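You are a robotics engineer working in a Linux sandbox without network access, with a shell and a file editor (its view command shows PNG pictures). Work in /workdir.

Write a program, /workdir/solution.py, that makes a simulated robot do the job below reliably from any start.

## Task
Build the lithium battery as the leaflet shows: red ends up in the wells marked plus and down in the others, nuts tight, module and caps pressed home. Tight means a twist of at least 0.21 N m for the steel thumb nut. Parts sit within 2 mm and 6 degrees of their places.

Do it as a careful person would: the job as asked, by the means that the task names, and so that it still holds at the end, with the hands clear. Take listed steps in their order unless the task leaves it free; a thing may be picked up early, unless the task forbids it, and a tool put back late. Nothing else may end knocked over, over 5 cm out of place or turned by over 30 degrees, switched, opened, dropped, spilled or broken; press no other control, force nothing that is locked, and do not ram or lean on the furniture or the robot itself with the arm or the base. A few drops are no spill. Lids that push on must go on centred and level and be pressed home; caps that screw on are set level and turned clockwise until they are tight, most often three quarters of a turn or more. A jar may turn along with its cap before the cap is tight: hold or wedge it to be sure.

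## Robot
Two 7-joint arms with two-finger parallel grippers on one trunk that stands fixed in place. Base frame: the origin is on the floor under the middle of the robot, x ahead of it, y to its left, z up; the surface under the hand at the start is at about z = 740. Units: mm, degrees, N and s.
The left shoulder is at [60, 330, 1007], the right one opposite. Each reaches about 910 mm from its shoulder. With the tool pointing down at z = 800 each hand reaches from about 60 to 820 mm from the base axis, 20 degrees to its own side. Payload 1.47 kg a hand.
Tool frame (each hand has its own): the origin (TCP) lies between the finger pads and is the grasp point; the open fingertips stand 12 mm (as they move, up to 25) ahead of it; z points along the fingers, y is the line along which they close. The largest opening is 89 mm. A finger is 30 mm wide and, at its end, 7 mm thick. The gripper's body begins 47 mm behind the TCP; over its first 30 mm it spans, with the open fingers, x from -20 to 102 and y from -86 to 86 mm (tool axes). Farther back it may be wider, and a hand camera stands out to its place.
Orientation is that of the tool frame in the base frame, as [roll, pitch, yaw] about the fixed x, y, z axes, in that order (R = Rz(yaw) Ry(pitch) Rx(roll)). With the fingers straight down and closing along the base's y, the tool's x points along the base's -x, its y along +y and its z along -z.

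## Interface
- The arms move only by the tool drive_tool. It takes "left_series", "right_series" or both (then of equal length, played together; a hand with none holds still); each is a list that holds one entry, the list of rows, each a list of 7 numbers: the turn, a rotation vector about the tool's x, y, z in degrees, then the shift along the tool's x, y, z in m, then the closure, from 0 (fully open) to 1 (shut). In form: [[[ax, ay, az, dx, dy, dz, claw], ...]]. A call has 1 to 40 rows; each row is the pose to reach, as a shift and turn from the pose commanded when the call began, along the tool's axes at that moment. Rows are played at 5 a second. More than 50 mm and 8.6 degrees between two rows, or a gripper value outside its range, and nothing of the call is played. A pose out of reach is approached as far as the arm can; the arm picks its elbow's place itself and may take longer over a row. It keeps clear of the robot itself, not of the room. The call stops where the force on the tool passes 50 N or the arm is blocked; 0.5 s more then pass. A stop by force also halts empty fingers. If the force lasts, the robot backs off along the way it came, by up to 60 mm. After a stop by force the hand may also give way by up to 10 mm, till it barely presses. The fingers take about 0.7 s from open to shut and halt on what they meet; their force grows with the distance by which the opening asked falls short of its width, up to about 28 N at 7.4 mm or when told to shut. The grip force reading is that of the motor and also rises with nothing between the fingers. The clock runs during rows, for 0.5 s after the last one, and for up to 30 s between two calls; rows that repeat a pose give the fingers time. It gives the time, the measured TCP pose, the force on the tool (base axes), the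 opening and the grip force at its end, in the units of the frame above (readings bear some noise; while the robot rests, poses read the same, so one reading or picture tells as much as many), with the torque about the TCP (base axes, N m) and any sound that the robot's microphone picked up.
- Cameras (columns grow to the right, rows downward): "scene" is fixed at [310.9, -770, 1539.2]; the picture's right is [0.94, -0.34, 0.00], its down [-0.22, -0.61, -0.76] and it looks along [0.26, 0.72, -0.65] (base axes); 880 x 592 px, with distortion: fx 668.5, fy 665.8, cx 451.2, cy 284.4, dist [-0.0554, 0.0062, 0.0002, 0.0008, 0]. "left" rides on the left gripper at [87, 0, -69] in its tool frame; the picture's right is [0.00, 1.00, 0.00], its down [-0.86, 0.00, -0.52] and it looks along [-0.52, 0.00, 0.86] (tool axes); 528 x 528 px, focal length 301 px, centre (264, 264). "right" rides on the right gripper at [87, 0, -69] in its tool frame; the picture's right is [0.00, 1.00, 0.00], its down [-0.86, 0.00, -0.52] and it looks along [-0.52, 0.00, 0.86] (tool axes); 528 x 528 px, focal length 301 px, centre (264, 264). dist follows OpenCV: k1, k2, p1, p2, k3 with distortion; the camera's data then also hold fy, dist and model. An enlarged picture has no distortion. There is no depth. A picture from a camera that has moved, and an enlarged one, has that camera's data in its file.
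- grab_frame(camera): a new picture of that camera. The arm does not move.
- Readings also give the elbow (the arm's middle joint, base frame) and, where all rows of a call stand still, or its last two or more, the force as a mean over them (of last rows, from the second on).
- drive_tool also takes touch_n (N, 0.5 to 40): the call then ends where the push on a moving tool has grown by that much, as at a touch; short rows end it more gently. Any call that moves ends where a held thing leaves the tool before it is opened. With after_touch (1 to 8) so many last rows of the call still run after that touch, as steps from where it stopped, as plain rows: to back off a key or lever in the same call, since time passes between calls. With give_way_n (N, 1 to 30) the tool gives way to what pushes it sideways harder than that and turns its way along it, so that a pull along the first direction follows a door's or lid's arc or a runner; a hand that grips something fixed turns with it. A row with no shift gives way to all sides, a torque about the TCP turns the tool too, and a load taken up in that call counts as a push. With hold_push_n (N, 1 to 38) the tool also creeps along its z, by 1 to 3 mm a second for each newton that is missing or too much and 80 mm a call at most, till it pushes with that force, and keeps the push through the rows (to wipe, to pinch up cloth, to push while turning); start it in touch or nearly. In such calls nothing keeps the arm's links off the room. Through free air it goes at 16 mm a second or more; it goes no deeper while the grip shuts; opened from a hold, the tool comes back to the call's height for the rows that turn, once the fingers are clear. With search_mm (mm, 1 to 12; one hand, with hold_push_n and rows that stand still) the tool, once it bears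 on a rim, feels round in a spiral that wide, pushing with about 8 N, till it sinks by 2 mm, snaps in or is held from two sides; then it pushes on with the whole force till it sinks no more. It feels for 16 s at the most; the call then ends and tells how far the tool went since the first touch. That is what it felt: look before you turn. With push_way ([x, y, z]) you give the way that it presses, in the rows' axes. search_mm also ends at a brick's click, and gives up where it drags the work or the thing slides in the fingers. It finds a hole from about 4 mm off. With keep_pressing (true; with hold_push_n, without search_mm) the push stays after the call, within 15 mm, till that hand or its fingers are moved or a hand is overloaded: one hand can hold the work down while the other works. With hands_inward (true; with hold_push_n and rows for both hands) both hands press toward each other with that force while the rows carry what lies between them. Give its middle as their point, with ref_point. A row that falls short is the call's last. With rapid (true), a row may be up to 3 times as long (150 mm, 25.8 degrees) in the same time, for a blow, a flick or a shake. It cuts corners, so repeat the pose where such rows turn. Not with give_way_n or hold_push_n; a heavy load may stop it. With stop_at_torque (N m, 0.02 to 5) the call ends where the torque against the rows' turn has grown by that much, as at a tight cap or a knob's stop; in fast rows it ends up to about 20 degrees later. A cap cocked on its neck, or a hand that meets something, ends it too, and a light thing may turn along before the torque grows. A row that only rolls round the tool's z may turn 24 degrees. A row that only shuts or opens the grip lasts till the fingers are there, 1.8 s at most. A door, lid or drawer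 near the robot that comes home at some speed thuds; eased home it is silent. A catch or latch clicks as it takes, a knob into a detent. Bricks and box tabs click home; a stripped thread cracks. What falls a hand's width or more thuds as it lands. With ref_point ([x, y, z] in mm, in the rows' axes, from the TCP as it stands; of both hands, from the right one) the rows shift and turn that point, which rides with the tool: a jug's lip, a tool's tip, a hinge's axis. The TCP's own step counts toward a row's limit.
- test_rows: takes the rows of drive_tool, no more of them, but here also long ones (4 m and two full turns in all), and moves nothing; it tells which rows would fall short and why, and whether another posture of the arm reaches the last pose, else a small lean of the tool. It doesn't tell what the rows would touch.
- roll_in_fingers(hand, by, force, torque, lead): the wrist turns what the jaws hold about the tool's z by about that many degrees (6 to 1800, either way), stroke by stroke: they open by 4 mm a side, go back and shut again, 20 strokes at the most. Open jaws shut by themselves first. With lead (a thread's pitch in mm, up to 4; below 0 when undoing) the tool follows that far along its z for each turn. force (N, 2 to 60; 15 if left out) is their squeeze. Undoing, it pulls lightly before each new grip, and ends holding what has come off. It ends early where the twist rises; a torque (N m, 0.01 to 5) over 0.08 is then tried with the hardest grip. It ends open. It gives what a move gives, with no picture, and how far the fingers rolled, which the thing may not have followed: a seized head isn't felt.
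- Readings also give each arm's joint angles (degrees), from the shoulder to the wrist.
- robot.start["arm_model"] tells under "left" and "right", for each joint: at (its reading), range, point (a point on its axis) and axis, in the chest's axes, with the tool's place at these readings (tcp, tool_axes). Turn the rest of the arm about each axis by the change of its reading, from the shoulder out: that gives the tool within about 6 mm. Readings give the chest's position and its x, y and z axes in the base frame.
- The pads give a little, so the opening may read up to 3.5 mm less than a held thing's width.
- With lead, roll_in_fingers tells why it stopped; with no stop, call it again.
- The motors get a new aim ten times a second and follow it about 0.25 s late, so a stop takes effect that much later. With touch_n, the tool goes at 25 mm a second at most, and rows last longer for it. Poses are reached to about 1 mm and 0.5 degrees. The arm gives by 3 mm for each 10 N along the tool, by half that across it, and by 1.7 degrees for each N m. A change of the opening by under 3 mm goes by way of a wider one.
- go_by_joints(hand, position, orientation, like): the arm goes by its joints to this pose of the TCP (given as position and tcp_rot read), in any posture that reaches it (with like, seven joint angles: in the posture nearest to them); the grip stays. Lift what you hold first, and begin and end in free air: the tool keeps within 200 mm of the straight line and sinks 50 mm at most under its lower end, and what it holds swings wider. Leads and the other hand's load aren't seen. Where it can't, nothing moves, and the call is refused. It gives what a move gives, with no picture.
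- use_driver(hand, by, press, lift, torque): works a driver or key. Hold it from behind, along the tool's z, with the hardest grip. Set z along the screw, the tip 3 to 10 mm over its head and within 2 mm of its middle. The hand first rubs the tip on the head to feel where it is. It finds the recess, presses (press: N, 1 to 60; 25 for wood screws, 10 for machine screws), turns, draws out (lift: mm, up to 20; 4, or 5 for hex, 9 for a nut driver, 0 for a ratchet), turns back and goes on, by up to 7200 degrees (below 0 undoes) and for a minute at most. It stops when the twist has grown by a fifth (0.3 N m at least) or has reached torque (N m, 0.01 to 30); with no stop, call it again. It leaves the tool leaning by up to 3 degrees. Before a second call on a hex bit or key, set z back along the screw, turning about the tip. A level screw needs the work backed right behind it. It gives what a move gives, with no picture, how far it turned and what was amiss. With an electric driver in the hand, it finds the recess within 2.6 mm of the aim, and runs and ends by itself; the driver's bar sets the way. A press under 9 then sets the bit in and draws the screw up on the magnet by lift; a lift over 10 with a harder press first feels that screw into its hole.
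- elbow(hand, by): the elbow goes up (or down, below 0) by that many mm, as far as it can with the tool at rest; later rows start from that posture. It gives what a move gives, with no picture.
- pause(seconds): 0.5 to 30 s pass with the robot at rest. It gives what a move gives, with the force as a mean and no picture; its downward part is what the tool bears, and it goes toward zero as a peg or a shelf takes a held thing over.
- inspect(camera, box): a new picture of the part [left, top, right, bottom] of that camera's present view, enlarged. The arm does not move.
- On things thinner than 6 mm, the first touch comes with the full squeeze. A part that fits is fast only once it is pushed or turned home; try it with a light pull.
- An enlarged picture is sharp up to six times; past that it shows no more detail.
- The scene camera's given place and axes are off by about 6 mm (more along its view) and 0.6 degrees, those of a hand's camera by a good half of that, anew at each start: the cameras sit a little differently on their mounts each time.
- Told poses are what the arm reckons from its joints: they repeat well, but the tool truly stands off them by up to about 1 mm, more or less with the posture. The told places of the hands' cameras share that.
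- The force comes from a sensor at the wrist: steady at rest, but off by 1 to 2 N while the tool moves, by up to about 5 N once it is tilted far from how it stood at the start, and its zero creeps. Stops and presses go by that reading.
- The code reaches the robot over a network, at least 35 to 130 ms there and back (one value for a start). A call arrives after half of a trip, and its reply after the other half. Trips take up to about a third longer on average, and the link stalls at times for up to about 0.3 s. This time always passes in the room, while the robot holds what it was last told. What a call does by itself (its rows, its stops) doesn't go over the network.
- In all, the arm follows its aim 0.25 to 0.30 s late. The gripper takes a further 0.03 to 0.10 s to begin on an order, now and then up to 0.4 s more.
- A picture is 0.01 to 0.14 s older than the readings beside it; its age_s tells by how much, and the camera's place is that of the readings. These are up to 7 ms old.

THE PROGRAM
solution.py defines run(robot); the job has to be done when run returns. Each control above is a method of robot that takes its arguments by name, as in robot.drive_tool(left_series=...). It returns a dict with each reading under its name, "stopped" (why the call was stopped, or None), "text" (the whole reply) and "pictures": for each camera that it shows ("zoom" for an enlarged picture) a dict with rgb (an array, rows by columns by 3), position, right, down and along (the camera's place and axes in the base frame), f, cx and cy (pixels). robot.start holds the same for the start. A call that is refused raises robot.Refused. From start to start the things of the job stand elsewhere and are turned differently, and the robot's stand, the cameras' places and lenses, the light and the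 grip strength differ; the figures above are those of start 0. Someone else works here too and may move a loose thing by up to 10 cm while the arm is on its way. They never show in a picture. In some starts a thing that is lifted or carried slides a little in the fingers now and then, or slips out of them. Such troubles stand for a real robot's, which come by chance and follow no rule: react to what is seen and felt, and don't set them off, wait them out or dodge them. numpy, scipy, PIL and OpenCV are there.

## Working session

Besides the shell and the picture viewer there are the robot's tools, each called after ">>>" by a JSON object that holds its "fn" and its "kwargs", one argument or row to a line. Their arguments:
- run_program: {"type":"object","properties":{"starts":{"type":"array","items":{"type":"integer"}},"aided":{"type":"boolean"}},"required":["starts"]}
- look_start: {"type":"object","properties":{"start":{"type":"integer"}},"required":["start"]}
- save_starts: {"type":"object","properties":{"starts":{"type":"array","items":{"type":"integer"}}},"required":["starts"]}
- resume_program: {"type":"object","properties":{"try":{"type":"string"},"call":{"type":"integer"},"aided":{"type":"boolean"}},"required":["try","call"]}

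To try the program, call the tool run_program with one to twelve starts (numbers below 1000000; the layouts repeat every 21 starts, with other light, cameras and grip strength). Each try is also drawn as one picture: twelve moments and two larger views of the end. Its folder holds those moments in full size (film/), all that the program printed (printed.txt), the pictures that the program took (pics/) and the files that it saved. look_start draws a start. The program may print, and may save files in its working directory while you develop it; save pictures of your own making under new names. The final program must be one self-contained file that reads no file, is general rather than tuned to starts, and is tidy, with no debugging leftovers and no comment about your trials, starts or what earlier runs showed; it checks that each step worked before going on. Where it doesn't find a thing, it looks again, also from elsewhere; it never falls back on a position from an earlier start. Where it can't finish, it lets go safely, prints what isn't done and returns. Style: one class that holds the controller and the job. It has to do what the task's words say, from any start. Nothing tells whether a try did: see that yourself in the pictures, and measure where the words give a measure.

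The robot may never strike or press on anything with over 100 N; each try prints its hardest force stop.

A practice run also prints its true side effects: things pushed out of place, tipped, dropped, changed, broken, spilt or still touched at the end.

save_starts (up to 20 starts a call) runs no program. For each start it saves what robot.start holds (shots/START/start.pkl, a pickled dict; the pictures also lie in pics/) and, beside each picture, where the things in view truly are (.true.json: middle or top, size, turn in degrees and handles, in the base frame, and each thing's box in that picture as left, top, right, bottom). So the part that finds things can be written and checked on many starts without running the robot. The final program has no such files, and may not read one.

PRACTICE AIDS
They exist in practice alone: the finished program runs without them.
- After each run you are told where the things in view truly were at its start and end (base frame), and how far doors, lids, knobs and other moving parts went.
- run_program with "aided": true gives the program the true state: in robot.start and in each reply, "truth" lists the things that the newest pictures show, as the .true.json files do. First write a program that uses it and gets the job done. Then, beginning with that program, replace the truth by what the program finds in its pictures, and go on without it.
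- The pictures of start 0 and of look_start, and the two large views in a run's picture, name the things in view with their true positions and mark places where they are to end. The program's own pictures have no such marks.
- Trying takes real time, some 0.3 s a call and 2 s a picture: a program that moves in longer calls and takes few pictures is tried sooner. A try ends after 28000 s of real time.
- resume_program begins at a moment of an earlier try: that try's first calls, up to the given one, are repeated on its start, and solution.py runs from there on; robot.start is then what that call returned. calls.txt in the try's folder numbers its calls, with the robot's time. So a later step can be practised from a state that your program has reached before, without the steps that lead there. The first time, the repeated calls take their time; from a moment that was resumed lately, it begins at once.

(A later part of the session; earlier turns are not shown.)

>>> {"fn": "run_program", "kwargs": {
  "starts": [189,190,192,194,196,197,199,203,204,206,207,209],
  "aided": false
}}

```text
start 189: the program ran to its end; ended at 1738 s after 917 calls; force stops 0; side effects: none; picture: runs/030_start189/film.png
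truly, at the start (base frame, mm): lithium cell middle [317.0, 301.0, 775.0], turned 61.0 degrees; lithium cell middle [598.0, 340.0, 775.0], turned -16.0 degrees; lithium cell middle [415.0, 162.0, 786.0], turned 25.0 degrees; lithium cell middle [481.0, 286.0, 786.0], turned -166.0 degrees; lithium cell middle [669.0, 363.0, 775.0], turned -80.0 degrees; lithium cell middle [481.0, 162.0, 786.0], turned 51.0 degrees; lithium cell middle [539.0, 372.0, 756.0], turned 179.0 degrees; lithium cell middle [547.0, 224.0, 786.0], turned 44.0 degrees; lithium cell middle [547.0, 162.0, 786.0], turned -51.0 degrees; lithium cell middle [741.0, 246.0, 756.0], turned -91.0 degrees; lithium cell middle [613.0, 224.0, 786.0], turned -3.0 degrees; lithium cell middle [747.0, 200.0, 756.0], turned -90.0 degrees; cell divider middle [520.0, -239.0, 784.0], turned 0.0 degrees; contact lid middle [439.0, -56.0, 765.0], turned 96.0 degrees; steel thumb nut middle [734.0, -381.0, 751.0], turned -111.0 degrees; steel thumb nut middle [701.0, -282.0, 751.0], turned 64.0 degrees
truly, at the end (base frame, mm): lithium cell middle [619.0, -99.0, 795.0], turned 35.0 degrees; lithium cell middle [618.0, -20.0, 795.0], turned -117.0 degrees; lithium cell middle [552.0, -99.0, 795.0], turned -84.0 degrees; lithium cell middle [552.0, -19.0, 795.0], turned 93.0 degrees; lithium cell middle [618.0, 61.0, 795.0], turned -103.0 degrees; lithium cell middle [552.0, 61.0, 795.0], turned 39.0 degrees; lithium cell middle [552.0, 20.0, 795.0], turned 63.0 degrees; lithium cell middle [618.0, -59.0, 795.0], turned -1.0 degrees; lithium cell middle [618.0, -139.0, 795.0], turned 31.0 degrees; lithium cell middle [552.0, -59.0, 795.0], turned -24.0 degrees; lithium cell middle [618.0, 20.0, 795.0], turned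 -82.0 degrees; lithium cell middle [553.0, -139.0, 795.0], turned -124.0 degrees; cell divider middle [585.0, -39.0, 793.0], turned 90.0 degrees; contact lid middle [586.0, -39.0, 836.0], turned -90.0 degrees; steel thumb nut middle [585.0, -176.0, 845.0], turned 127.0 degrees; steel thumb nut middle [585.0, 98.0, 846.0], turned -126.0 degrees

start 190: the program ran to its end; ended at 2103 s after 1273 calls; force stops 0; side effects: none; picture: runs/030_start190/film.png
truly, at the start (base frame, mm): lithium cell middle [373.0, 259.0, 786.0], turned -79.0 degrees; lithium cell middle [740.0, 147.0, 756.0], turned -90.0 degrees; lithium cell middle [415.0, 162.0, 786.0], turned 25.0 degrees; lithium cell middle [481.0, 286.0, 786.0], turned -166.0 degrees; lithium cell middle [631.0, 355.0, 775.0], turned 89.0 degrees; lithium cell middle [481.0, 162.0, 786.0], turned 51.0 degrees; lithium cell middle [573.0, 371.0, 775.0], turned -64.0 degrees; lithium cell middle [547.0, 224.0, 786.0], turned 44.0 degrees; lithium cell middle [547.0, 162.0, 786.0], turned -51.0 degrees; lithium cell middle [675.0, -41.0, 786.0], turned -177.0 degrees; lithium cell middle [613.0, 224.0, 786.0], turned -3.0 degrees; lithium cell middle [677.0, 300.0, 786.0], turned 180.0 degrees; cell divider middle [520.0, -239.0, 784.0], turned 0.0 degrees; contact lid middle [425.0, -39.0, 765.0], turned -90.0 degrees; steel thumb nut middle [405.0, -327.0, 762.0], turned -157.0 degrees; steel thumb nut middle [649.0, -282.0, 762.0], turned -146.0 degrees
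truly, at the end (base frame, mm): lithium cell middle [552.0, 20.0, 795.0], turned 168.0 degrees; lithium cell middle [552.0, -140.0, 795.0], turned -34.0 degrees; lithium cell middle [552.0, -20.0, 795.0], turned -84.0 degrees; lithium cell middle [553.0, 61.0, 795.0], turned -147.0 degrees; lithium cell middle [618.0, -100.0, 795.0], turned 22.0 degrees; lithium cell middle [551.0, -100.0, 795.0], turned 25.0 degrees; lithium cell middle [552.0, -60.0, 795.0], turned -113.0 degrees; lithium cell middle [618.0, -60.0, 795.0], turned 10.0 degrees; lithium cell middle [618.0, -140.0, 795.0], turned 30.0 degrees; lithium cell middle [619.0, 61.0, 795.0], turned -174.0 degrees; lithium cell middle [618.0, 20.0, 795.0], turned -80.0 degrees; lithium cell middle [618.0, -20.0, 795.0], turned 78.0 degrees; contact lid middle [585.0, -40.0, 836.0], turned -90.0 degrees; steel thumb nut middle [585.0, 97.0, 845.0], turned -35.0 degrees; steel thumb nut middle [584.0, -177.0, 845.0], turned -65.0 degrees; balancer module middle [585.0, -39.0, 851.0], turned -90.0 degrees
Trouble: the cell does not go into its place
Trouble: the cell slipped out of the fingers
Trouble: the cell slipped out of the fingers
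Trouble: the cell slipped out of the fingers
Trouble: the cell slipped out of the fingers
Trouble: the divider slipped out of the fingers
Trouble: the nut is not where it was
Trouble: the module slipped out of the fingers

start 192: the program ran to its end; ended at 1007 s after 593 calls; force stops 0; side effects: none; picture: runs/030_start192/film.png
truly, at the start (base frame, mm): lithium cell middle [560.0, 383.0, 756.0], turned -180.0 degrees; lithium cell middle [575.0, 250.0, 786.0], turned -136.0 degrees; lithium cell middle [315.0, 162.0, 786.0], turned 25.0 degrees; lithium cell middle [381.0, 286.0, 786.0], turned -166.0 degrees; lithium cell middle [253.0, 228.0, 786.0], turned 144.0 degrees; lithium cell middle [381.0, 162.0, 786.0], turned 51.0 degrees; lithium cell middle [610.0, 91.0, 775.0], turned -15.0 degrees; lithium cell middle [447.0, 224.0, 786.0], turned 44.0 degrees; lithium cell middle [447.0, 162.0, 786.0], turned -51.0 degrees; lithium cell middle [405.0, 360.0, 775.0], turned -85.0 degrees; lithium cell middle [513.0, 224.0, 786.0], turned -3.0 degrees; lithium cell middle [332.0, 355.0, 775.0], turned 22.0 degrees; cell divider middle [420.0, -239.0, 784.0], turned 0.0 degrees; contact lid middle [325.0, -39.0, 765.0], turned -90.0 degrees; steel thumb nut middle [370.0, -451.0, 751.0], turned 17.0 degrees; steel thumb nut middle [612.0, -102.0, 751.0], turned 75.0 degrees
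truly, at the end (base frame, mm): lithium cell middle [452.0, -146.0, 794.0], turned -135.0 degrees; lithium cell middle [519.0, -19.0, 795.0], turned 142.0 degrees; lithium cell middle [452.0, -100.0, 795.0], turned -85.0 degrees; lithium cell middle [453.0, 61.0, 795.0], turned -147.0 degrees; lithium cell middle [452.0, -60.0, 795.0], turned 28.0 degrees; lithium cell middle [452.0, -19.0, 795.0], turned -65.0 degrees; lithium cell middle [519.0, 60.0, 795.0], turned -34.0 degrees; lithium cell middle [518.0, -60.0, 795.0], turned 4.0 degrees; lithium cell middle [518.0, -139.0, 795.0], turned -116.0 degrees; lithium cell middle [452.0, 20.0, 795.0], turned 150.0 degrees; lithium cell middle [518.0, 20.0, 795.0], turned -70.0 degrees; lithium cell middle [518.0, -100.0, 795.0], turned -64.0 degrees; cell divider middle [420.0, -239.0, 784.0], turned 0.0 degrees; contact lid middle [325.0, -39.0, 765.0], turned -90.0 degrees; steel thumb nut middle [370.0, -451.0, 751.0], turned 17.0 degrees; steel thumb nut middle [612.0, -102.0, 751.0], turned 75.0 degrees
Trouble: the cell does not sit in its place
Trouble: no hand can get at the cell
Trouble: no hand can get at the cell
Trouble: no hand can get at the cell
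Trouble: no hand can get at the cell
Stopped, as no hand can get at the cell.  Not done: cell in its place (1 x), divider in its place (1 x), lid in its place (1 x), nut in its place (2 x), nut run down (2 x), nut tight (3 x), module in its place (1 x), black cap in its place (1 x), red cap in its place (1 x)

start 194: the program ran to its end; ended at 1349 s after 773 calls; force stops 0; side effects: none; picture: runs/030_start194/film.png
truly, at the start (base frame, mm): lithium cell middle [343.0, 179.0, 786.0], turned -90.0 degrees; lithium cell middle [323.0, -26.0, 775.0], turned 126.0 degrees; lithium cell middle [415.0, 162.0, 786.0], turned 25.0 degrees; lithium cell middle [481.0, 286.0, 786.0], turned -166.0 degrees; lithium cell middle [320.0, 286.0, 775.0], turned 59.0 degrees; lithium cell middle [481.0, 162.0, 786.0], turned 51.0 degrees; lithium cell middle [490.0, 367.0, 775.0], turned -42.0 degrees; lithium cell middle [547.0, 224.0, 786.0], turned 44.0 degrees; lithium cell middle [547.0, 162.0, 786.0], turned -51.0 degrees; lithium cell middle [738.0, 70.0, 756.0], turned 89.0 degrees; lithium cell middle [613.0, 224.0, 786.0], turned -3.0 degrees; lithium cell middle [674.0, 363.0, 775.0], turned 2.0 degrees; cell divider middle [520.0, -239.0, 784.0], turned 0.0 degrees; contact lid middle [425.0, -39.0, 765.0], turned -90.0 degrees; steel thumb nut middle [465.0, -294.0, 762.0], turned 26.0 degrees; steel thumb nut middle [556.0, -416.0, 754.0], turned 179.0 degrees
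truly, at the end (base frame, mm): lithium cell middle [618.0, -99.0, 795.0], turned -112.0 degrees; lithium cell middle [553.0, 21.0, 795.0], turned 102.0 degrees; lithium cell middle [553.0, 61.0, 795.0], turned -9.0 degrees; lithium cell middle [552.0, -99.0, 795.0], turned 66.0 degrees; lithium cell middle [552.0, -58.0, 795.0], turned 13.0 degrees; lithium cell middle [618.0, -59.0, 795.0], turned -24.0 degrees; lithium cell middle [618.0, -20.0, 795.0], turned -170.0 degrees; lithium cell middle [553.0, -19.0, 795.0], turned 54.0 degrees; lithium cell middle [618.0, -138.0, 795.0], turned -30.0 degrees; lithium cell middle [552.0, -139.0, 795.0], turned 93.0 degrees; lithium cell middle [618.0, 21.0, 795.0], turned -81.0 degrees; lithium cell middle [618.0, 61.0, 795.0], turned -47.0 degrees; contact lid middle [585.0, -39.0, 836.0], turned -90.0 degrees; steel thumb nut middle [585.0, 98.0, 846.0], turned -162.0 degrees; steel thumb nut middle [585.0, -176.0, 845.0], turned 176.0 degrees; balancer module middle [585.0, -39.0, 852.0], turned -90.0 degrees

start 196: the program ran to its end; ended at 1719 s after 1068 calls; force stops 1, the hardest at 57 N; side effects: none; picture: runs/030_start196/film.png
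truly, at the start (base frame, mm): lithium cell middle [481.0, 291.0, 775.0], turned -61.0 degrees; lithium cell middle [457.0, 214.0, 786.0], turned -55.0 degrees; lithium cell middle [515.0, 112.0, 786.0], turned 25.0 degrees; lithium cell middle [581.0, 236.0, 786.0], turned -166.0 degrees; lithium cell middle [697.0, 327.0, 775.0], turned -24.0 degrees; lithium cell middle [581.0, 112.0, 786.0], turned 51.0 degrees; lithium cell middle [623.0, 334.0, 775.0], turned -108.0 degrees; lithium cell middle [647.0, 174.0, 786.0], turned 44.0 degrees; lithium cell middle [647.0, 112.0, 786.0], turned -51.0 degrees; lithium cell middle [802.0, 165.0, 775.0], turned 22.0 degrees; lithium cell middle [713.0, 174.0, 786.0], turned -3.0 degrees; lithium cell middle [775.0, 239.0, 786.0], turned 5.0 degrees; cell divider middle [620.0, -289.0, 784.0], turned 0.0 degrees; contact lid middle [525.0, -89.0, 765.0], turned -90.0 degrees; steel thumb nut middle [773.0, -291.0, 762.0], turned -162.0 degrees; steel thumb nut middle [672.0, -478.0, 751.0], turned 2.0 degrees
truly, at the end (base frame, mm): lithium cell middle [651.0, -83.0, 795.0], turned 153.0 degrees; lithium cell middle [717.0, -122.0, 795.0], turned -5.0 degrees; lithium cell middle [717.0, -2.0, 795.0], turned 134.0 degrees; lithium cell middle [651.0, 37.0, 795.0], turned -147.0 degrees; lithium cell middle [651.0, -122.0, 795.0], turned 79.0 degrees; lithium cell middle [717.0, -82.0, 795.0], turned 102.0 degrees; lithium cell middle [651.0, -3.0, 795.0], turned 147.0 degrees; lithium cell middle [651.0, -42.0, 795.0], turned 24.0 degrees; lithium cell middle [717.0, -162.0, 795.0], turned 1.0 degrees; lithium cell middle [717.0, -43.0, 795.0], turned -18.0 degrees; lithium cell middle [651.0, -162.0, 795.0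], turned -162.0 degrees; lithium cell middle [717.0, 38.0, 795.0], turned -14.0 degrees; cell divider middle [683.0, -62.0, 793.0], turned 90.0 degrees; contact lid middle [684.0, -62.0, 836.0], turned -90.0 degrees; steel thumb nut middle [683.0, 75.0, 846.0], turned 58.0 degrees; steel thumb nut middle [683.0, -199.0, 845.0], turned 83.0 degrees
Trouble: the cell does not go into its place
Trouble: the cell slipped out of the fingers
Trouble: the cell slipped out of the fingers
Trouble: the nut slipped out of the fingers
Trouble: the nut slipped out of the fingers
Trouble: the black cap slipped out of the fingers

start 197: the program ran to its end; ended at 1987 s after 1169 calls; force stops 0; side effects: none; picture: runs/030_start197/film.png
truly, at the start (base frame, mm): lithium cell middle [574.0, 269.0, 786.0], turned -26.0 degrees; lithium cell middle [274.0, 285.0, 786.0], turned -151.0 degrees; lithium cell middle [315.0, 162.0, 786.0], turned 25.0 degrees; lithium cell middle [381.0, 286.0, 786.0], turned -166.0 degrees; lithium cell middle [243.0, 141.0, 786.0], turned 2.0 degrees; lithium cell middle [381.0, 162.0, 786.0], turned 51.0 degrees; lithium cell middle [648.0, 133.0, 756.0], turned 91.0 degrees; lithium cell middle [447.0, 224.0, 786.0], turned 44.0 degrees; lithium cell middle [447.0, 162.0, 786.0], turned -51.0 degrees; lithium cell middle [596.0, 197.0, 775.0], turned -6.0 degrees; lithium cell middle [513.0, 224.0, 786.0], turned -3.0 degrees; lithium cell middle [302.0, 348.0, 775.0], turned -133.0 degrees; cell divider middle [420.0, -239.0, 784.0], turned 0.0 degrees; contact lid middle [325.0, -39.0, 765.0], turned -90.0 degrees; steel thumb nut middle [405.0, -457.0, 751.0], turned 81.0 degrees; steel thumb nut middle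 [263.0, -262.0, 762.0], turned -167.0 degrees
truly, at the end (base frame, mm): lithium cell middle [516.0, -19.0, 795.0], turned -120.0 degrees; lithium cell middle [518.0, -99.0, 795.0], turned 130.0 degrees; lithium cell middle [452.0, -99.0, 795.0], turned -16.0 degrees; lithium cell middle [451.0, 61.0, 795.0], turned -167.0 degrees; lithium cell middle [451.0, 20.0, 795.0], turned -107.0 degrees; lithium cell middle [451.0, -20.0, 795.0], turned -60.0 degrees; lithium cell middle [452.0, -140.0, 795.0], turned -3.0 degrees; lithium cell middle [517.0, -58.0, 795.0], turned 82.0 degrees; lithium cell middle [518.0, -139.0, 795.0], turned -119.0 degrees; lithium cell middle [516.0, 61.0, 795.0], turned -13.0 degrees; lithium cell middle [517.0, 21.0, 795.0], turned -77.0 degrees; lithium cell middle [452.0, -60.0, 795.0], turned -57.0 degrees; cell divider middle [484.0, -39.0, 793.0], turned -89.0 degrees; contact lid middle [484.0, -39.0, 836.0], turned -90.0 degrees; steel thumb nut middle [483.0, 98.0, 846.0], turned -56.0 degrees; steel thumb nut middle [485.0, -176.0, 845.0], turned -52.0 degrees
Trouble: the cell does not go into its place
Trouble: the cell slipped out of the fingers
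Trouble: the cell does not sit in its place
Trouble: the cell slipped out of the fingers
Trouble: the nut slipped out of the fingers

start 199: the program ran to its end; ended at 1332 s after 808 calls; force stops 0; side effects: none; picture: runs/030_start199/film.png
truly, at the start (base frame, mm): lithium cell middle [661.0, 315.0, 775.0], turned 67.0 degrees; lithium cell middle [447.0, 310.0, 775.0], turned -159.0 degrees; lithium cell middle [415.0, 112.0, 786.0], turned 25.0 degrees; lithium cell middle [481.0, 236.0, 786.0], turned -166.0 degrees; lithium cell middle [708.0, 8.0, 775.0], turned 5.0 degrees; lithium cell middle [481.0, 112.0, 786.0], turned 51.0 degrees; lithium cell middle [672.0, 233.0, 786.0], turned -122.0 degrees; lithium cell middle [547.0, 174.0, 786.0], turned 44.0 degrees; lithium cell middle [547.0, 112.0, 786.0], turned -51.0 degrees; lithium cell middle [699.0, 111.0, 775.0], turned -178.0 degrees; lithium cell middle [613.0, 174.0, 786.0], turned -3.0 degrees; lithium cell middle [319.0, 70.0, 775.0], turned 141.0 degrees; cell divider middle [520.0, -289.0, 784.0], turned 0.0 degrees; contact lid middle [425.0, -89.0, 765.0], turned -90.0 degrees; steel thumb nut middle [371.0, -290.0, 762.0], turned 13.0 degrees; steel thumb nut middle [415.0, -442.0, 762.0], turned -65.0 degrees
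truly, at the end (base frame, mm): lithium cell middle [552.0, -108.0, 795.0], turned -53.0 degrees; lithium cell middle [553.0, -189.0, 795.0], turned -166.0 degrees; lithium cell middle [618.0, -188.0, 795.0], turned 62.0 degrees; lithium cell middle [553.0, -149.0, 795.0], turned 85.0 degrees; lithium cell middle [619.0, 11.0, 795.0], turned 39.0 degrees; lithium cell middle [619.0, -28.0, 795.0], turned 107.0 degrees; lithium cell middle [553.0, -28.0, 795.0], turned 128.0 degrees; lithium cell middle [553.0, 12.0, 795.0], turned 25.0 degrees; lithium cell middle [619.0, -108.0, 795.0], turned -26.0 degrees; lithium cell middle [619.0, -148.0, 795.0], turned -144.0 degrees; lithium cell middle [553.0, -68.0, 795.0], turned -112.0 degrees; lithium cell middle [619.0, -68.0, 795.0], turned 176.0 degrees; contact lid middle [586.0, -88.0, 836.0], turned -90.0 degrees; steel thumb nut middle [585.0, -225.0, 845.0], turned 56.0 degrees; steel thumb nut middle [585.0, 49.0, 845.0], turned 89.0 degrees; balancer module middle [586.0, -88.0, 851.0], turned -90.0 degrees
Trouble: the red cap is not where it was

start 203: the program ran to its end; ended at 1686 s after 906 calls; force stops 0; side effects: none; picture: runs/030_start203/film.png
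truly, at the start (base frame, mm): lithium cell middle [279.0, 346.0, 775.0], turned 71.0 degrees; lithium cell middle [254.0, 272.0, 786.0], turned -94.0 degrees; lithium cell middle [315.0, 162.0, 786.0], turned 25.0 degrees; lithium cell middle [381.0, 286.0, 786.0], turned -166.0 degrees; lithium cell middle [608.0, 211.0, 775.0], turned -161.0 degrees; lithium cell middle [381.0, 162.0, 786.0], turned 51.0 degrees; lithium cell middle [485.0, 353.0, 775.0], turned 20.0 degrees; lithium cell middle [447.0, 224.0, 786.0], turned 44.0 degrees; lithium cell middle [447.0, 162.0, 786.0], turned -51.0 degrees; lithium cell middle [551.0, 284.0, 786.0], turned -21.0 degrees; lithium cell middle [513.0, 224.0, 786.0], turned -3.0 degrees; lithium cell middle [608.0, -17.0, 775.0], turned 142.0 degrees; cell divider middle [420.0, -239.0, 784.0], turned 0.0 degrees; contact lid middle [325.0, -39.0, 765.0], turned -90.0 degrees; steel thumb nut middle [591.0, -78.0, 753.0], turned -71.0 degrees; steel thumb nut middle [394.0, -417.0, 754.0], turned -179.0 degrees
truly, at the end (base frame, mm): lithium cell middle [452.0, -139.0, 795.0], turned -9.0 degrees; lithium cell middle [452.0, -59.0, 795.0], turned 153.0 degrees; lithium cell middle [452.0, -99.0, 795.0], turned -84.0 degrees; lithium cell middle [453.0, 61.0, 795.0], turned -143.0 degrees; lithium cell middle [518.0, -20.0, 795.0], turned 99.0 degrees; lithium cell middle [452.0, -19.0, 795.0], turned -58.0 degrees; lithium cell middle [452.0, 21.0, 795.0], turned -111.0 degrees; lithium cell middle [518.0, -139.0, 795.0], turned -20.0 degrees; lithium cell middle [518.0, -59.0, 795.0], turned -93.0 degrees; lithium cell middle [518.0, -99.0, 795.0], turned -107.0 degrees; lithium cell middle [518.0, 20.0, 795.0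], turned -97.0 degrees; lithium cell middle [518.0, 61.0, 795.0], turned 161.0 degrees; contact lid middle [485.0, -39.0, 836.0], turned -90.0 degrees; steel thumb nut middle [485.0, 98.0, 845.0], turned -58.0 degrees; steel thumb nut middle [485.0, -176.0, 845.0], turned 67.0 degrees; balancer module middle [485.0, -39.0, 851.0], turned -90.0 degrees
Trouble: the right hand was stopped: stopped in row 19 (right hand): the arm was blocked; the commanded pose is now the measured one

start 204: the program ran to its end; ended at 1472 s after 901 calls; force stops 0; side effects: none; picture: runs/030_start204/film.png
truly, at the start (base frame, mm): lithium cell middle [739.0, 392.0, 775.0], turned 133.0 degrees; lithium cell middle [842.0, 210.0, 756.0], turned 89.0 degrees; lithium cell middle [515.0, 212.0, 786.0], turned 25.0 degrees; lithium cell middle [581.0, 336.0, 786.0], turned -166.0 degrees; lithium cell middle [760.0, 276.0, 786.0], turned -95.0 degrees; lithium cell middle [581.0, 212.0, 786.0], turned 51.0 degrees; lithium cell middle [605.0, 418.0, 775.0], turned -153.0 degrees; lithium cell middle [647.0, 274.0, 786.0], turned 44.0 degrees; lithium cell middle [647.0, 212.0, 786.0], turned -51.0 degrees; lithium cell middle [536.0, 443.0, 756.0], turned -1.0 degrees; lithium cell middle [713.0, 274.0, 786.0], turned -3.0 degrees; lithium cell middle [447.0, 301.0, 786.0], turned 77.0 degrees; cell divider middle [620.0, -189.0, 784.0], turned 0.0 degrees; contact lid middle [525.0, 11.0, 765.0], turned -90.0 degrees; steel thumb nut middle [508.0, -392.0, 751.0], turned -125.0 degrees; steel thumb nut middle [646.0, -253.0, 762.0], turned -154.0 degrees
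truly, at the end (base frame, mm): lithium cell middle [718.0, -49.0, 795.0], turned 95.0 degrees; lithium cell middle [651.0, -89.0, 795.0], turned -1.0 degrees; lithium cell middle [717.0, -88.0, 795.0], turned 44.0 degrees; lithium cell middle [652.0, -49.0, 795.0], turned 168.0 degrees; lithium cell middle [718.0, 31.0, 795.0], turned -140.0 degrees; lithium cell middle [718.0, -9.0, 795.0], turned -61.0 degrees; lithium cell middle [718.0, 111.0, 795.0], turned 173.0 degrees; lithium cell middle [652.0, 31.0, 795.0], turned 112.0 degrees; lithium cell middle [652.0, -8.0, 795.0], turned 122.0 degrees; lithium cell middle [652.0, 72.0, 795.0], turned 173.0 degrees; contact lid middle [685.0, 11.0, 836.0], turned -90.0 degrees; steel thumb nut middle [684.0, -126.0, 845.0], turned -84.0 degrees; balancer module middle [685.0, 11.0, 851.0], turned -90.0 degrees; red terminal cap middle [651.0, -87.0, 846.0], turned -96.0 degrees
Trouble: the nut does not get tight

start 206: the program ran to its end; ended at 1517 s after 878 calls; force stops 0; side effects: none; picture: runs/030_start206/film.png
truly, at the start (base frame, mm): lithium cell middle [488.0, 391.0, 756.0], turned -2.0 degrees; lithium cell middle [685.0, 363.0, 775.0], turned 48.0 degrees; lithium cell middle [515.0, 162.0, 786.0], turned 25.0 degrees; lithium cell middle [581.0, 286.0, 786.0], turned -166.0 degrees; lithium cell middle [581.0, 224.0, 786.0], turned -137.0 degrees; lithium cell middle [581.0, 162.0, 786.0], turned 51.0 degrees; lithium cell middle [680.0, 306.0, 786.0], turned 102.0 degrees; lithium cell middle [647.0, 224.0, 786.0], turned 44.0 degrees; lithium cell middle [647.0, 162.0, 786.0], turned -51.0 degrees; lithium cell middle [574.0, 342.0, 775.0], turned 94.0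 degrees; lithium cell middle [713.0, 224.0, 786.0], turned -3.0 degrees; lithium cell middle [455.0, 174.0, 786.0], turned 57.0 degrees; cell divider middle [620.0, -239.0, 784.0], turned 0.0 degrees; contact lid middle [497.0, -36.0, 765.0], turned -77.0 degrees; steel thumb nut middle [795.0, -128.0, 751.0], turned -72.0 degrees; steel thumb nut middle [496.0, -433.0, 751.0], turned 20.0 degrees
truly, at the end (base frame, mm): lithium cell middle [652.0, -139.0, 795.0], turned 161.0 degrees; lithium cell middle [652.0, 21.0, 795.0], turned 112.0 degrees; lithium cell middle [718.0, -139.0, 795.0], turned 74.0 degrees; lithium cell middle [652.0, -99.0, 795.0], turned -177.0 degrees; lithium cell middle [718.0, -19.0, 795.0], turned -112.0 degrees; lithium cell middle [717.0, -59.0, 795.0], turned 108.0 degrees; lithium cell middle [718.0, 61.0, 795.0], turned 47.0 degrees; lithium cell middle [652.0, -19.0, 795.0], turned -58.0 degrees; lithium cell middle [652.0, 61.0, 795.0], turned -3.0 degrees; lithium cell middle [652.0, -59.0, 795.0], turned -18.0 degrees; lithium cell middle [718.0, 20.0, 795.0], turned -101.0 degrees; lithium cell middle [718.0, -99.0, 795.0], turned 109.0 degrees; contact lid middle [685.0, -39.0, 836.0], turned -90.0 degrees; steel thumb nut middle [684.0, -176.0, 845.0], turned 1.0 degrees; steel thumb nut middle [685.0, 98.0, 846.0], turned -63.0 degrees; balancer module middle [685.0, -39.0, 851.0], turned -90.0 degrees

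start 207: the program ran to its end; ended at 1391 s after 790 calls; force stops 0; side effects: none; picture: runs/030_start207/film.png
truly, at the start (base frame, mm): lithium cell middle [699.0, 98.0, 775.0], turned -78.0 degrees; lithium cell middle [415.0, 212.0, 786.0], turned 25.0 degrees; lithium cell middle [481.0, 336.0, 786.0], turned -166.0 degrees; lithium cell middle [699.0, 157.0, 775.0], turned 24.0 degrees; lithium cell middle [481.0, 212.0, 786.0], turned 51.0 degrees; lithium cell middle [445.0, 400.0, 775.0], turned 46.0 degrees; lithium cell middle [547.0, 274.0, 786.0], turned 44.0 degrees; lithium cell middle [547.0, 212.0, 786.0], turned -51.0 degrees; lithium cell middle [737.0, 301.0, 756.0], turned 91.0 degrees; lithium cell middle [613.0, 274.0, 786.0], turned -3.0 degrees; lithium cell middle [475.0, 149.0, 786.0], turned -59.0 degrees; cell divider middle [520.0, -189.0, 784.0], turned 0.0 degrees; contact lid middle [357.0, 11.0, 765.0], turned -91.0 degrees; steel thumb nut middle [516.0, -365.0, 754.0], turned -179.0 degrees; steel thumb nut middle [708.0, -190.0, 751.0], turned 25.0 degrees; balancer module middle [606.0, -248.0, 766.0], turned 98.0 degrees
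truly, at the end (base frame, mm): lithium cell middle [552.0, 71.0, 795.0], turned 70.0 degrees; lithium cell middle [618.0, 31.0, 795.0], turned -148.0 degrees; lithium cell middle [552.0, -49.0, 795.0], turned -91.0 degrees; lithium cell middle [552.0, 31.0, 795.0], turned 78.0 degrees; lithium cell middle [618.0, 111.0, 795.0], turned 62.0 degrees; lithium cell middle [552.0, 111.0, 795.0], turned 66.0 degrees; lithium cell middle [552.0, -9.0, 795.0], turned -89.0 degrees; lithium cell middle [618.0, -89.0, 795.0], turned -4.0 degrees; lithium cell middle [618.0, -9.0, 795.0], turned -92.0 degrees; lithium cell middle [552.0, -89.0, 795.0], turned 139.0 degrees; lithium cell middle [618.0, 71.0, 795.0], turned -85.0 degrees; lithium cell middle [618.0, -49.0, 795.0], turned -88.0 degrees; contact lid middle [585.0, 11.0, 836.0], turned -90.0 degrees; steel thumb nut middle [585.0, -126.0, 845.0], turned 162.0 degrees; steel thumb nut middle [584.0, 148.0, 846.0], turned -74.0 degrees; balancer module middle [585.0, 11.0, 851.0], turned -90.0 degrees

start 209: the program ran to its end; ended at 1241 s after 698 calls; force stops 0; side effects: none; picture: runs/030_start209/film.png
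truly, at the start (base frame, mm): lithium cell middle [536.0, 476.0, 775.0], turned -101.0 degrees; lithium cell middle [438.0, 352.0, 786.0], turned 21.0 degrees; lithium cell middle [465.0, 262.0, 786.0], turned 25.0 degrees; lithium cell middle [531.0, 386.0, 786.0], turned -166.0 degrees; lithium cell middle [474.0, 453.0, 775.0], turned -126.0 degrees; lithium cell middle [531.0, 262.0, 786.0], turned 51.0 degrees; lithium cell middle [707.0, 259.0, 786.0], turned -109.0 degrees; lithium cell middle [597.0, 324.0, 786.0], turned 44.0 degrees; lithium cell middle [597.0, 262.0, 786.0], turned -51.0 degrees; lithium cell middle [722.0, 463.0, 775.0], turned -76.0 degrees; lithium cell middle [663.0, 324.0, 786.0], turned -3.0 degrees; lithium cell middle [416.0, 445.0, 775.0], turned 49.0 degrees; cell divider middle [570.0, -139.0, 784.0], turned 0.0 degrees; contact lid middle [475.0, 61.0, 765.0], turned -90.0 degrees; steel thumb nut middle [421.0, -140.0, 762.0], turned 9.0 degrees; steel thumb nut middle [611.0, -181.0, 762.0], turned -68.0 degrees
truly, at the end (base frame, mm): lithium cell middle [668.0, 1.0, 795.0], turned 146.0 degrees; lithium cell middle [602.0, 121.0, 795.0], turned 67.0 degrees; lithium cell middle [602.0, 1.0, 795.0], turned -91.0 degrees; lithium cell middle [602.0, 161.0, 795.0], turned -173.0 degrees; lithium cell middle [602.0, 42.0, 795.0], turned -84.0 degrees; lithium cell middle [602.0, 81.0, 795.0], turned 115.0 degrees; lithium cell middle [668.0, 161.0, 795.0], turned -147.0 degrees; lithium cell middle [668.0, 41.0, 795.0], turned -94.0 degrees; lithium cell middle [668.0, -39.0, 795.0], turned -107.0 degrees; lithium cell middle [668.0, 81.0, 795.0], turned -173.0 degrees; lithium cell middle [668.0, 121.0, 795.0],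 turned -104.0 degrees; lithium cell middle [602.0, -39.0, 795.0], turned -82.0 degrees; contact lid middle [635.0, 61.0, 836.0], turned -90.0 degrees; steel thumb nut middle [635.0, 198.0, 846.0], turned 178.0 degrees; steel thumb nut middle [635.0, -76.0, 845.0], turned -15.0 degrees; balancer module middle [635.0, 61.0, 852.0], turned -90.0 degrees
```

```bash
cd /workdir; awk '/== bring cell/{n++} n>=12' runs/030_start192/trace.txt | grep -v "go_by" | cut -c1-190 | head -75
```

```text
== bring cell call 323 t557 done 23 MB289
PLAN cell left final=False cost15.5 [560. 384. 756.]->[ 447. -428.  775.] lean 38/52 w32 grip[-0.8 -0.  20.2] 5.9s
    follow cell True q0.97 n156 d[-1.1 -0.6 -0. ] r[ 0.  0. -0.] at [559.  383.2 756.1] v[327, 328]
  #329 t573 l drive3 [559.  396.7 809. ] g42.1 F[-0.7 -0.1 -0.2] Mz0.08   
    follow cell True q0.83 n82 d[ 0.1 -0.9 -0. ] r[ 0.  -0.  -0.1] at [559.  382.4 756.1] v[331]
  #332 t576 l drive9 [559.2 396.  771.5] g42.1 F[-0.8 -0.4 -0.3] Mz0.09 {'touch_n': 4}  
  #333 t577 l drive1 [559.1 396.1 771.6] g31.7 F[-1.  -0.4 -0.2] Mz0.08   
    WAY n71 top23 mean13  0.7s
  #334 t583 l drive19 [572.1 174.1 810.4] g31.7 F[ 0.2  0.  -1.4] Mz0.02   
  #335 t587 l drive19 [590.4 -66.6 818.5] g31.7 F[ 0.7 -0.6  0.2] Mz0.04   
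  #336 t592 l drive18 [ 567.8 -285.   822.7] g31.7 F[ 0.1 -1.1  1.3] Mz0.11   
  #337 t596 l drive18 [ 433.9 -420.6  802.8] g31.7 F[-0.3 -1.3  1.4] Mz0.17   
    JOINTS [ 72.8  72.7 -12.3  47.3 -50.9  28.2  82.6]
    LOAD cell q[0.93 0.94 0.58] d[-0.1  0.4 -0.5] r[-0.1  0.2  0. ] v[339]
  #340 t598 l drive1 [ 433.4 -420.4  802.2] g31.7 F[-0.1 -1.4  1.1] Mz0.17   
  #341 t599 l drive5 [ 433.9 -421.5  788.2] g31.7 F[ 0.1 -2.2  4.3] Mz0.18 {'touch_n': 4}  
  #342 t601 l drive1 [ 433.8 -420.9  786.7] g42.1 F[-0.2 -1.2  2.6] Mz0.15   
  #343 t603 l drive4 [ 433.8 -420.4  911.1] g42.1 F[-0.5 -1.5  2.7] Mz0.20   
PLAN cell right final=True cost5.1 [ 447. -428.  775.]->[ 451. -139.  795.] lean 8/7 w32 grip[13.2 -0.  39.2] 0.8s
  #345 t607 r drive1 [ 499.7 -346.2 1240.1] g42.1 F[-0.6  0.1 -0.1] Mz-0.01   
    follow cell True q0.79 n166 d[ 2.7 -1.3 -0. ] r[-0. -0.  0.] at [ 449.7 -429.3  775. ] v[348, 349]
  #350 t612 r drive3 [ 442.4 -427.   845.4] g42.1 F[-0.1  0.3  0.3] Mz0.01   
    follow cell True q0.84 n83 d[-0.4  0.1  0. ] r[-0. -0.  0.] at [ 449.3 -429.3  775. ] v[352]
  #353 t616 r drive8 [ 442.3 -427.   815.8] g42.1 F[-0.5 -0.1  0.2] Mz0.00 {'touch_n': 4}  
  #354 t617 r drive1 [ 442.2 -427.1  816. ] g32.0 F[-0.8 -0.2  0.3] Mz0.01   
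    WAY n35 top75 mean27  0.3s
  #355 t622 r drive22 [ 332.3 -272.8  902.6] g32.0 F[-0.7  0.  -1.5] Mz0.00   
  #356 t627 r drive21 [ 455.4 -145.2  867.9] g31.7 F[-0.6  0.1 -1.4] Mz0.01   
    JOINTS [ 13.3   1.6  14.7 133.  -11.1  45.7 -84. ]
    LOAD cell q[0.05 0.15 0.16 0.14] d[0. 0. 0.] r[0. 0. 0.] v[358, 359]
    follow holder True q0.89 n344 d[ 3.  -0.   0.1] r[-0.  -0.  -0.2] at [487.2 -38.8 751.1] v[358, 359]
  #360 t631 r drive9 [ 457.5 -145.8  839.8] g31.7 F[-0.7 -0.2 -1.6] Mz0.01 {'touch_n': 4} STOP stopped in row 9 (right hand): the force on the to 
  #361 t632 r drive1 [ 457.8 -145.7  840. ] g42.1 F[-0.6  0.  -0.2] Mz0.00   
  #362 t633 r drive2 [ 457.6 -145.9  910.6] g42.1 F[-0.5 -0.1 -0.3] Mz0.02   
    follow holder True q0.90 n354 d[-0.3  0.1  0. ] r[ 0. -0.  0.] at [486.9 -38.7 751.1] v[364, 365]
    follow cell False q0.12 n140 d[0. 0. 0.] r[0. 0. 0.] at [ 453.3 -138.5  795.1] v[364, 365]
    follow holder True q0.84 n575 d[-0.6  0.   0. ] r[0.  0.  0.1] at [486.2 -38.7 751.1] v[368, 369]
    follow cell False q0.06 n144 d[0. 0. 0.] r[0. 0. 0.] at [ 452.9 -138.6  795.1] v[368, 369]
    follow holder True q0.83 n566 d[-0.2  0.4  0. ] r[ 0.1 -0.  -0.1] at [486.1 -38.3 751.1] v[372, 373]
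    follow cell False q0.07 n158 d[0. 0. 0.] r[0. 0. 0.] at [ 452.5 -138.1  794.9] v[372, 373]
!! RECOVER the cell does not sit in its place
== recover call 373 t643 done 23 MB289
  #374 t644 r drive1 [ 353.5 -131.2  944.9] g88.9 F[-0.2  0.  -0.4] Mz0.00   
  #390 t658 l drive1 [ 500.2  346.4 1240.7] g88.4 F[ 0.5 -0.5  0.9] Mz0.02   
    follow divider True q0.63 n384 d[-4.8  0.9  0. ] r[ 0.  -0.  -0.3] at [ 440.2 -237.   784. ] v[377, 378, 379]
    follow holder True q0.68 n3276 d[-0.6  0.1  0.1] r[0.  0.1 0.8] at [485.5 -38.2 751.1] v[377, 378, 379]
    search cell* v[377, 378, 379] 24.9s: [ 453.5 -144.9  795.2] t93 q0.80 n580*
survey 2 {} MB 324
    search cell v[411, 414] 0.1s: 
    search cell* v[411, 414] 2.3s: [ 452.2 -145.3  793.6] t89 q0.81 n143*
    search cell+ v[411, 414] 0.0s: 
EXAMINED cell [ 452.2 -145.3  793.6] t89 q0.81
    follow holder True q0.84 n507 d[ 0.3 -0.1  0. ] r[ 0.1  0.  -0.6] at [485.8 -38.2 751.1] v[415, 416]
    follow cell False q0.21 n148 d[0. 0. 0.] r[0. 0. 0.] at [ 452.6 -138.2  795.1] v[415, 416]
    follow holder True q0.83 n575 d[ 0.  -0.2  0. ] r[ 0.   0.  -0.1] at [485.8 -38.5 751.2] v[419, 420]
    follow cell False q0.07 n146 d[0. 0. 0.] r[0. 0. 0.] at [ 452.5 -138.4  795.1] v[419, 420]
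    follow holder True q0.84 n581 d[0.1 0.3 0. ] r[ 0.1 -0.  -0.1] at [485.9 -38.1 751.2] v[423, 424]
    follow cell False q0.06 n158 d[0. 0. 0.] r[0. 0. 0.] at [ 452.4 -138.1  794.9] v[423, 424]
!! RECOVER no hand can get at the cell
== recover call 427 t745 done 23 MB359
    follow divider True q0.72 n320 d[5.4 0.1 0. ] r[-0.   0.   0.2] at [ 445.5 -236.9  784.1] v[430, 431, 432]
    follow holder True q0.77 n1025 d[0.1 0.3 0. ] r[0.  0.  0.8] at [486.  -37.8 751. ] v[430, 431, 432]
survey 3 {} MB 359
    follow holder True q0.85 n296 d[-1.1 -1.   0. ] r[ 0.   0.  -0.4] at [484.9 -38.8 751. ] v[457, 458]
    follow cell None q0.00 n0 d[0. 0. 0.] r[0. 0. 0.] at [ 452.  -138.8  795. ] v[457, 458]
    follow holder True q0.77 n445 d[-1.3  0.4 -0. ] r[0.1 0.  0. ] at [483.6 -38.4 751. ] v[461, 462]
    follow cell False q0.47 n148 d[0. 0. 0.] r[0. 0. 0.] at [ 450.8 -138.5  794.9] v[461, 462]
    follow holder True q0.81 n372 d[ 0.1  0.5 -0. ] r[ 0.1  0.  -0.1] at [483.8 -37.9 751. ] v[465, 466]
    follow cell False q0.22 n142 d[0. 0. 0.] r[0. 0. 0.] at [ 450.8 -138.   794.8] v[465, 466]
!! RECOVER no hand can get at the cell
== recover call 468 t804 done 23 MB359
    follow holder True q0.74 n4348 d[ 0.9 -0.4 -0. ] r[0.1 0.  0.2] at [484.6 -38.2 751. ] v[471, 472, 473]
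survey 4 {} MB 359
    follow holder True q0.79 n617 d[ 1.4  0.8 -0. ] r[ 0.1 -0.  -0.6] at [486.1 -37.4 751. ] v[498, 499]
    follow cell False q0.10 n158 d[0. 0. 0.] r[0. 0. 0.] at [ 452.5 -137.3  794.7] v[498, 499]
```

```bash
cd /workdir; for d in runs/030_start*; do echo -n "${d#runs/030_start}: "; grep -h "TWIST" $d/trace.txt | awk '{printf "%s ", $2}'; echo " snaps $(grep -c 'heard: snap' $d/trace.txt)"; done; grep -n -B12 -A8 "the hardest at 57" runs/030_start196/trace.txt | head -34 | cut -c1-200; echo; grep -n -B10 -A3 "arm was blocked" runs/030_start203/trace.txt | head -24 | cut -c1-220
```

```text
189: 0.35 0.37 0.37  snaps 3
190: 0.30 0.36 0.34  snaps 3
192:  snaps 0
194: 0.35 0.30 0.36  snaps 3
196: 0.35 0.33 0.32  snaps 3
197: 0.32 0.32 0.32  snaps 3
199: 0.33 0.36 0.37  snaps 3
203: 0.32 0.40 0.33  snaps 3
204: 0.31 0.34 0.18 0.22 0.20 0.38  snaps 3
206: 0.28 0.29 0.33  snaps 3
207: 0.32 0.29 0.33  snaps 3
209: 0.35 0.25 0.39  snaps 3
302-    follow holder True q0.90 n454 d[-0.2 -0.2 -0. ] r[-0.  0.  0.] at [683.9 -62.1 750.9] v[396, 397]
303-    follow cell True q0.69 n160 d[ 0.4 -0.4 -0.1] r[ 0.5 -0.2 -0. ] at [651.4 -82.6 794.9] v[396, 397]
304-== bring cell call 397 t638 done 21 MB328
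305-PLAN cell left final=False cost38.1 [709. 116. 775.]->[493. 362. 756.] lean 0/0 w70 grip[6.  0.  9.4] 5.3s
306-  #398 t645 l drive1 [651.2 -77.5 911.6] g82.0 F[ 0.5 -0.2  0.4] Mz-0.02   
307-  #399 t649 l go_by [709.5 110.1 910.6] g82.0 F[ 0.1 -0.2  0.2] Mz-0.02   
308-    follow cell True q0.88 n136 d[ 0.2 -0.4 -0. ] r[ 0.  -0.   0.1] at [708.9 115.8 775.2] v[401, 402]
309-  #403 t652 l drive3 [709.4 110.  817.6] g82.0 F[ 0.  -0.4 -0.2] Mz-0.01   
310-    follow cell True q0.72 n66 d[ 0.5  0.8 -0. ] r[ 0.  -0.  -0.5] at [709.4 116.6 775.2] v[405]
311-  #406 t655 l drive8 [709.4 110.2 784.5] g82.0 F[ 0.3 -0.3 -0.2] Mz-0.02 {'touch_n': 4}  
312-  #407 t657 l drive1 [709.4 110.3 784.9] g70.3 F[ 0.3 -0.5  0. ] Mz-0.02   
313-    WAY n31 top52 mean26  0.5s
314:  #408 drive_tool TROUBLE the cell slipped out of the fingers at [632. 195. 858.] :: stops so far: 1, the hardest at 57 N
315-!! RECOVER the cell slipped out of the fingers
316-== recover call 408 t661 done 21 MB328
317:  #409 t662 l drive1 [632.2 196.1 858. ] g12.0 F[-0.8 -0.2  3.2] Mz-0.01   stops so far: 1, the hardest at 57 N
318:  #410 t663 l drive2 [630.2 198.1 909.4] g12.0 F[ 0.2 -0.2 -0.6] Mz-0.02   stops so far: 1, the hardest at 57 N
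319:  #411 t665 l drive1 [630.5 198.  909.8] g88.8 F[ 0.2 -0.5 -0.2] Mz-0.01   stops so far: 1, the hardest at 57 N
320:  #412 t667 l go_by [ 663.8  309.1 1174. ] g88.8 F[ 0.  -0.7 -0.1] Mz0.00   stops so far: 1, the hardest at 57 N
321:  #413 t668 l pause [ 664.   309.3 1173.7] g88.8 F[ 0.  -0.4  0. ] Mz-0.01 {'seconds': 0.5}  stops so far: 1, the hardest at 57 N
322:  #419 t671 l go_by [ 652.5  209.1 1173. ] g88.8 F[ 0.5 -0.4  0. ] Mz0.00   stops so far: 1, the hardest at 57 N
323:  #420 t672 l pause [ 652.9  208.8 1173.8] g88.8 F[ 0.5 -0.3  0.3] Mz-0.01 {'seconds': 0.5}  stops so far: 1, the hardest at 57 N
324:  #426 t675 l go_by [ 500.   347.  1239.4] g88.8 F[ 0.  -0.2 -0.1] Mz0.00   stops so far: 1, the hardest at 57 N
325:  #427 t677 r drive1 [ 500.3 -346.6 1239.3] g88.8 F[0.1 0.6 0.3] Mz-0.02   stops so far: 1, the hardest at 57 N
326:  #428 t679 r go_by [ 666.1 -393.4 1174.3] g88.8 F[-0.8  0.7  0.6] Mz-0.03   stops so far: 1, the hardest at 57 N
327:  #429 t680 r pause [ 666.3 -393.6 1173.3] g88.8 F[-0.2  0.7 -0.1] Mz-0.02 {'seconds': 0.5}  stops so far: 1, the hardest at 57 N
328:  #435 t683 r go_by [ 648.7 -492.4 1173.4] g88.8 F[-0.1  0.5  0.3] Mz-0.03   stops so far: 1, the hardest at 57 N
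329:  #436 t684 r pause [ 648.6 -492.4 1173.2] g88.8 F[-0.2  0.4  0.4] Mz-0.03 {'seconds': 0.5}  stops so far: 1, the hardest at 57 N
330-    follow holder True q0.81 n1287 d[-0.8  0.5  0. ] r[ 0.   0.  -0.5] at [683.1 -61.6 751. ] v[414, 415, 416]
331:  #442 t695 r pause [ 648.7 -492.4 1173.2] g88.8 F[-0.1  0.2  0.5] Mz-0.03 {'seconds': 0.5}  stops so far: 1, the hardest at 57 N
332-    search cell* v[414, 415, 416] 19.2s: [569.7 189.2 777.4] t90 q0.88 n395*
333-survey 3 {} MB 373
334:  #443 t708 r go_by [ 500.1 -346.1 1240.3] g88.8 F[-0.3  0.4  0. ] Mz-0.02   stops so far: 1, the hardest at 57 N
335:  #444 t710 l go_by [606.6 209.6 922.2] g88.8 F[ 0.1 -0.5  0.4] Mz-0.02   stops so far: 1, the hardest at 57 N

363-    follow module True q1.00 n89 d[-1.6 -4.8 -0. ] r[0.  0.  0.4] at [ 450.8 -410.5  766. ] v[450, 451]
364-    follow nut True q0.90 n130 d[-0.6 -0.9 -0. ] r[ 0.   0.  -0.5] at [ 394.6 -419.1  754.7] v[450, 451]
365-  #452 t787 r drive3 [ 381.4 -433.4  813. ] g37.6 F[ 0.3 -0.1  1. ] Mz-0.01   
366-    follow nut True q0.79 n53 d[-0.3 -0.6 -0. ] r[0. 0. 0.] at [ 394.4 -419.6  754.7] v[454]
367-  #455 t791 r drive9 [ 389.8 -432.6  776. ] g37.6 F[ 0.4 -0.3  0.5] Mz0.01 {'touch_n': 4}  
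368-  #456 t792 r drive1 [ 389.7 -432.6  775.9] g28.0 F[ 0.3 -0.1  0.6] Mz0.00   
369-    WAY n77 top29 mean14  0.4s
370-  #457 t797 r drive20 [ 505.  -295.3  808.9] g28.0 F[ 0.   0.  -0.2] Mz-0.04   
371-  #458 t802 r drive20 [607.5 -84.6 803.4] g28.0 F[ 0.6 -0.8 -0.1] Mz0.03   
372-  #459 t807 r drive20 [620.4 148.8 785.2] g28.0 F[ 0.5 -0.2  0.1] Mz-0.01   
373:  #460 drive_tool TROUBLE the right hand was stopped: stopped in row 19 (right hand): the arm was blocked; the commanded pose is now the measured one at [533. 335. 788.] :: the right forearm leant on something, up to
374:!! RECOVER the right hand was stopped: stopped in row 19 (right hand): the arm was blocked; the commanded pose is now the measured one
375-== recover call 460 t811 done 26 MB378
376-  #461 t813 r drive4 [533.5 333.6 910.6] g28.0 F[ 0.1  0.6 -0.8] Mz-0.03   stops so far: 1
377-    WAY n74 top29 mean11  0.4s
```

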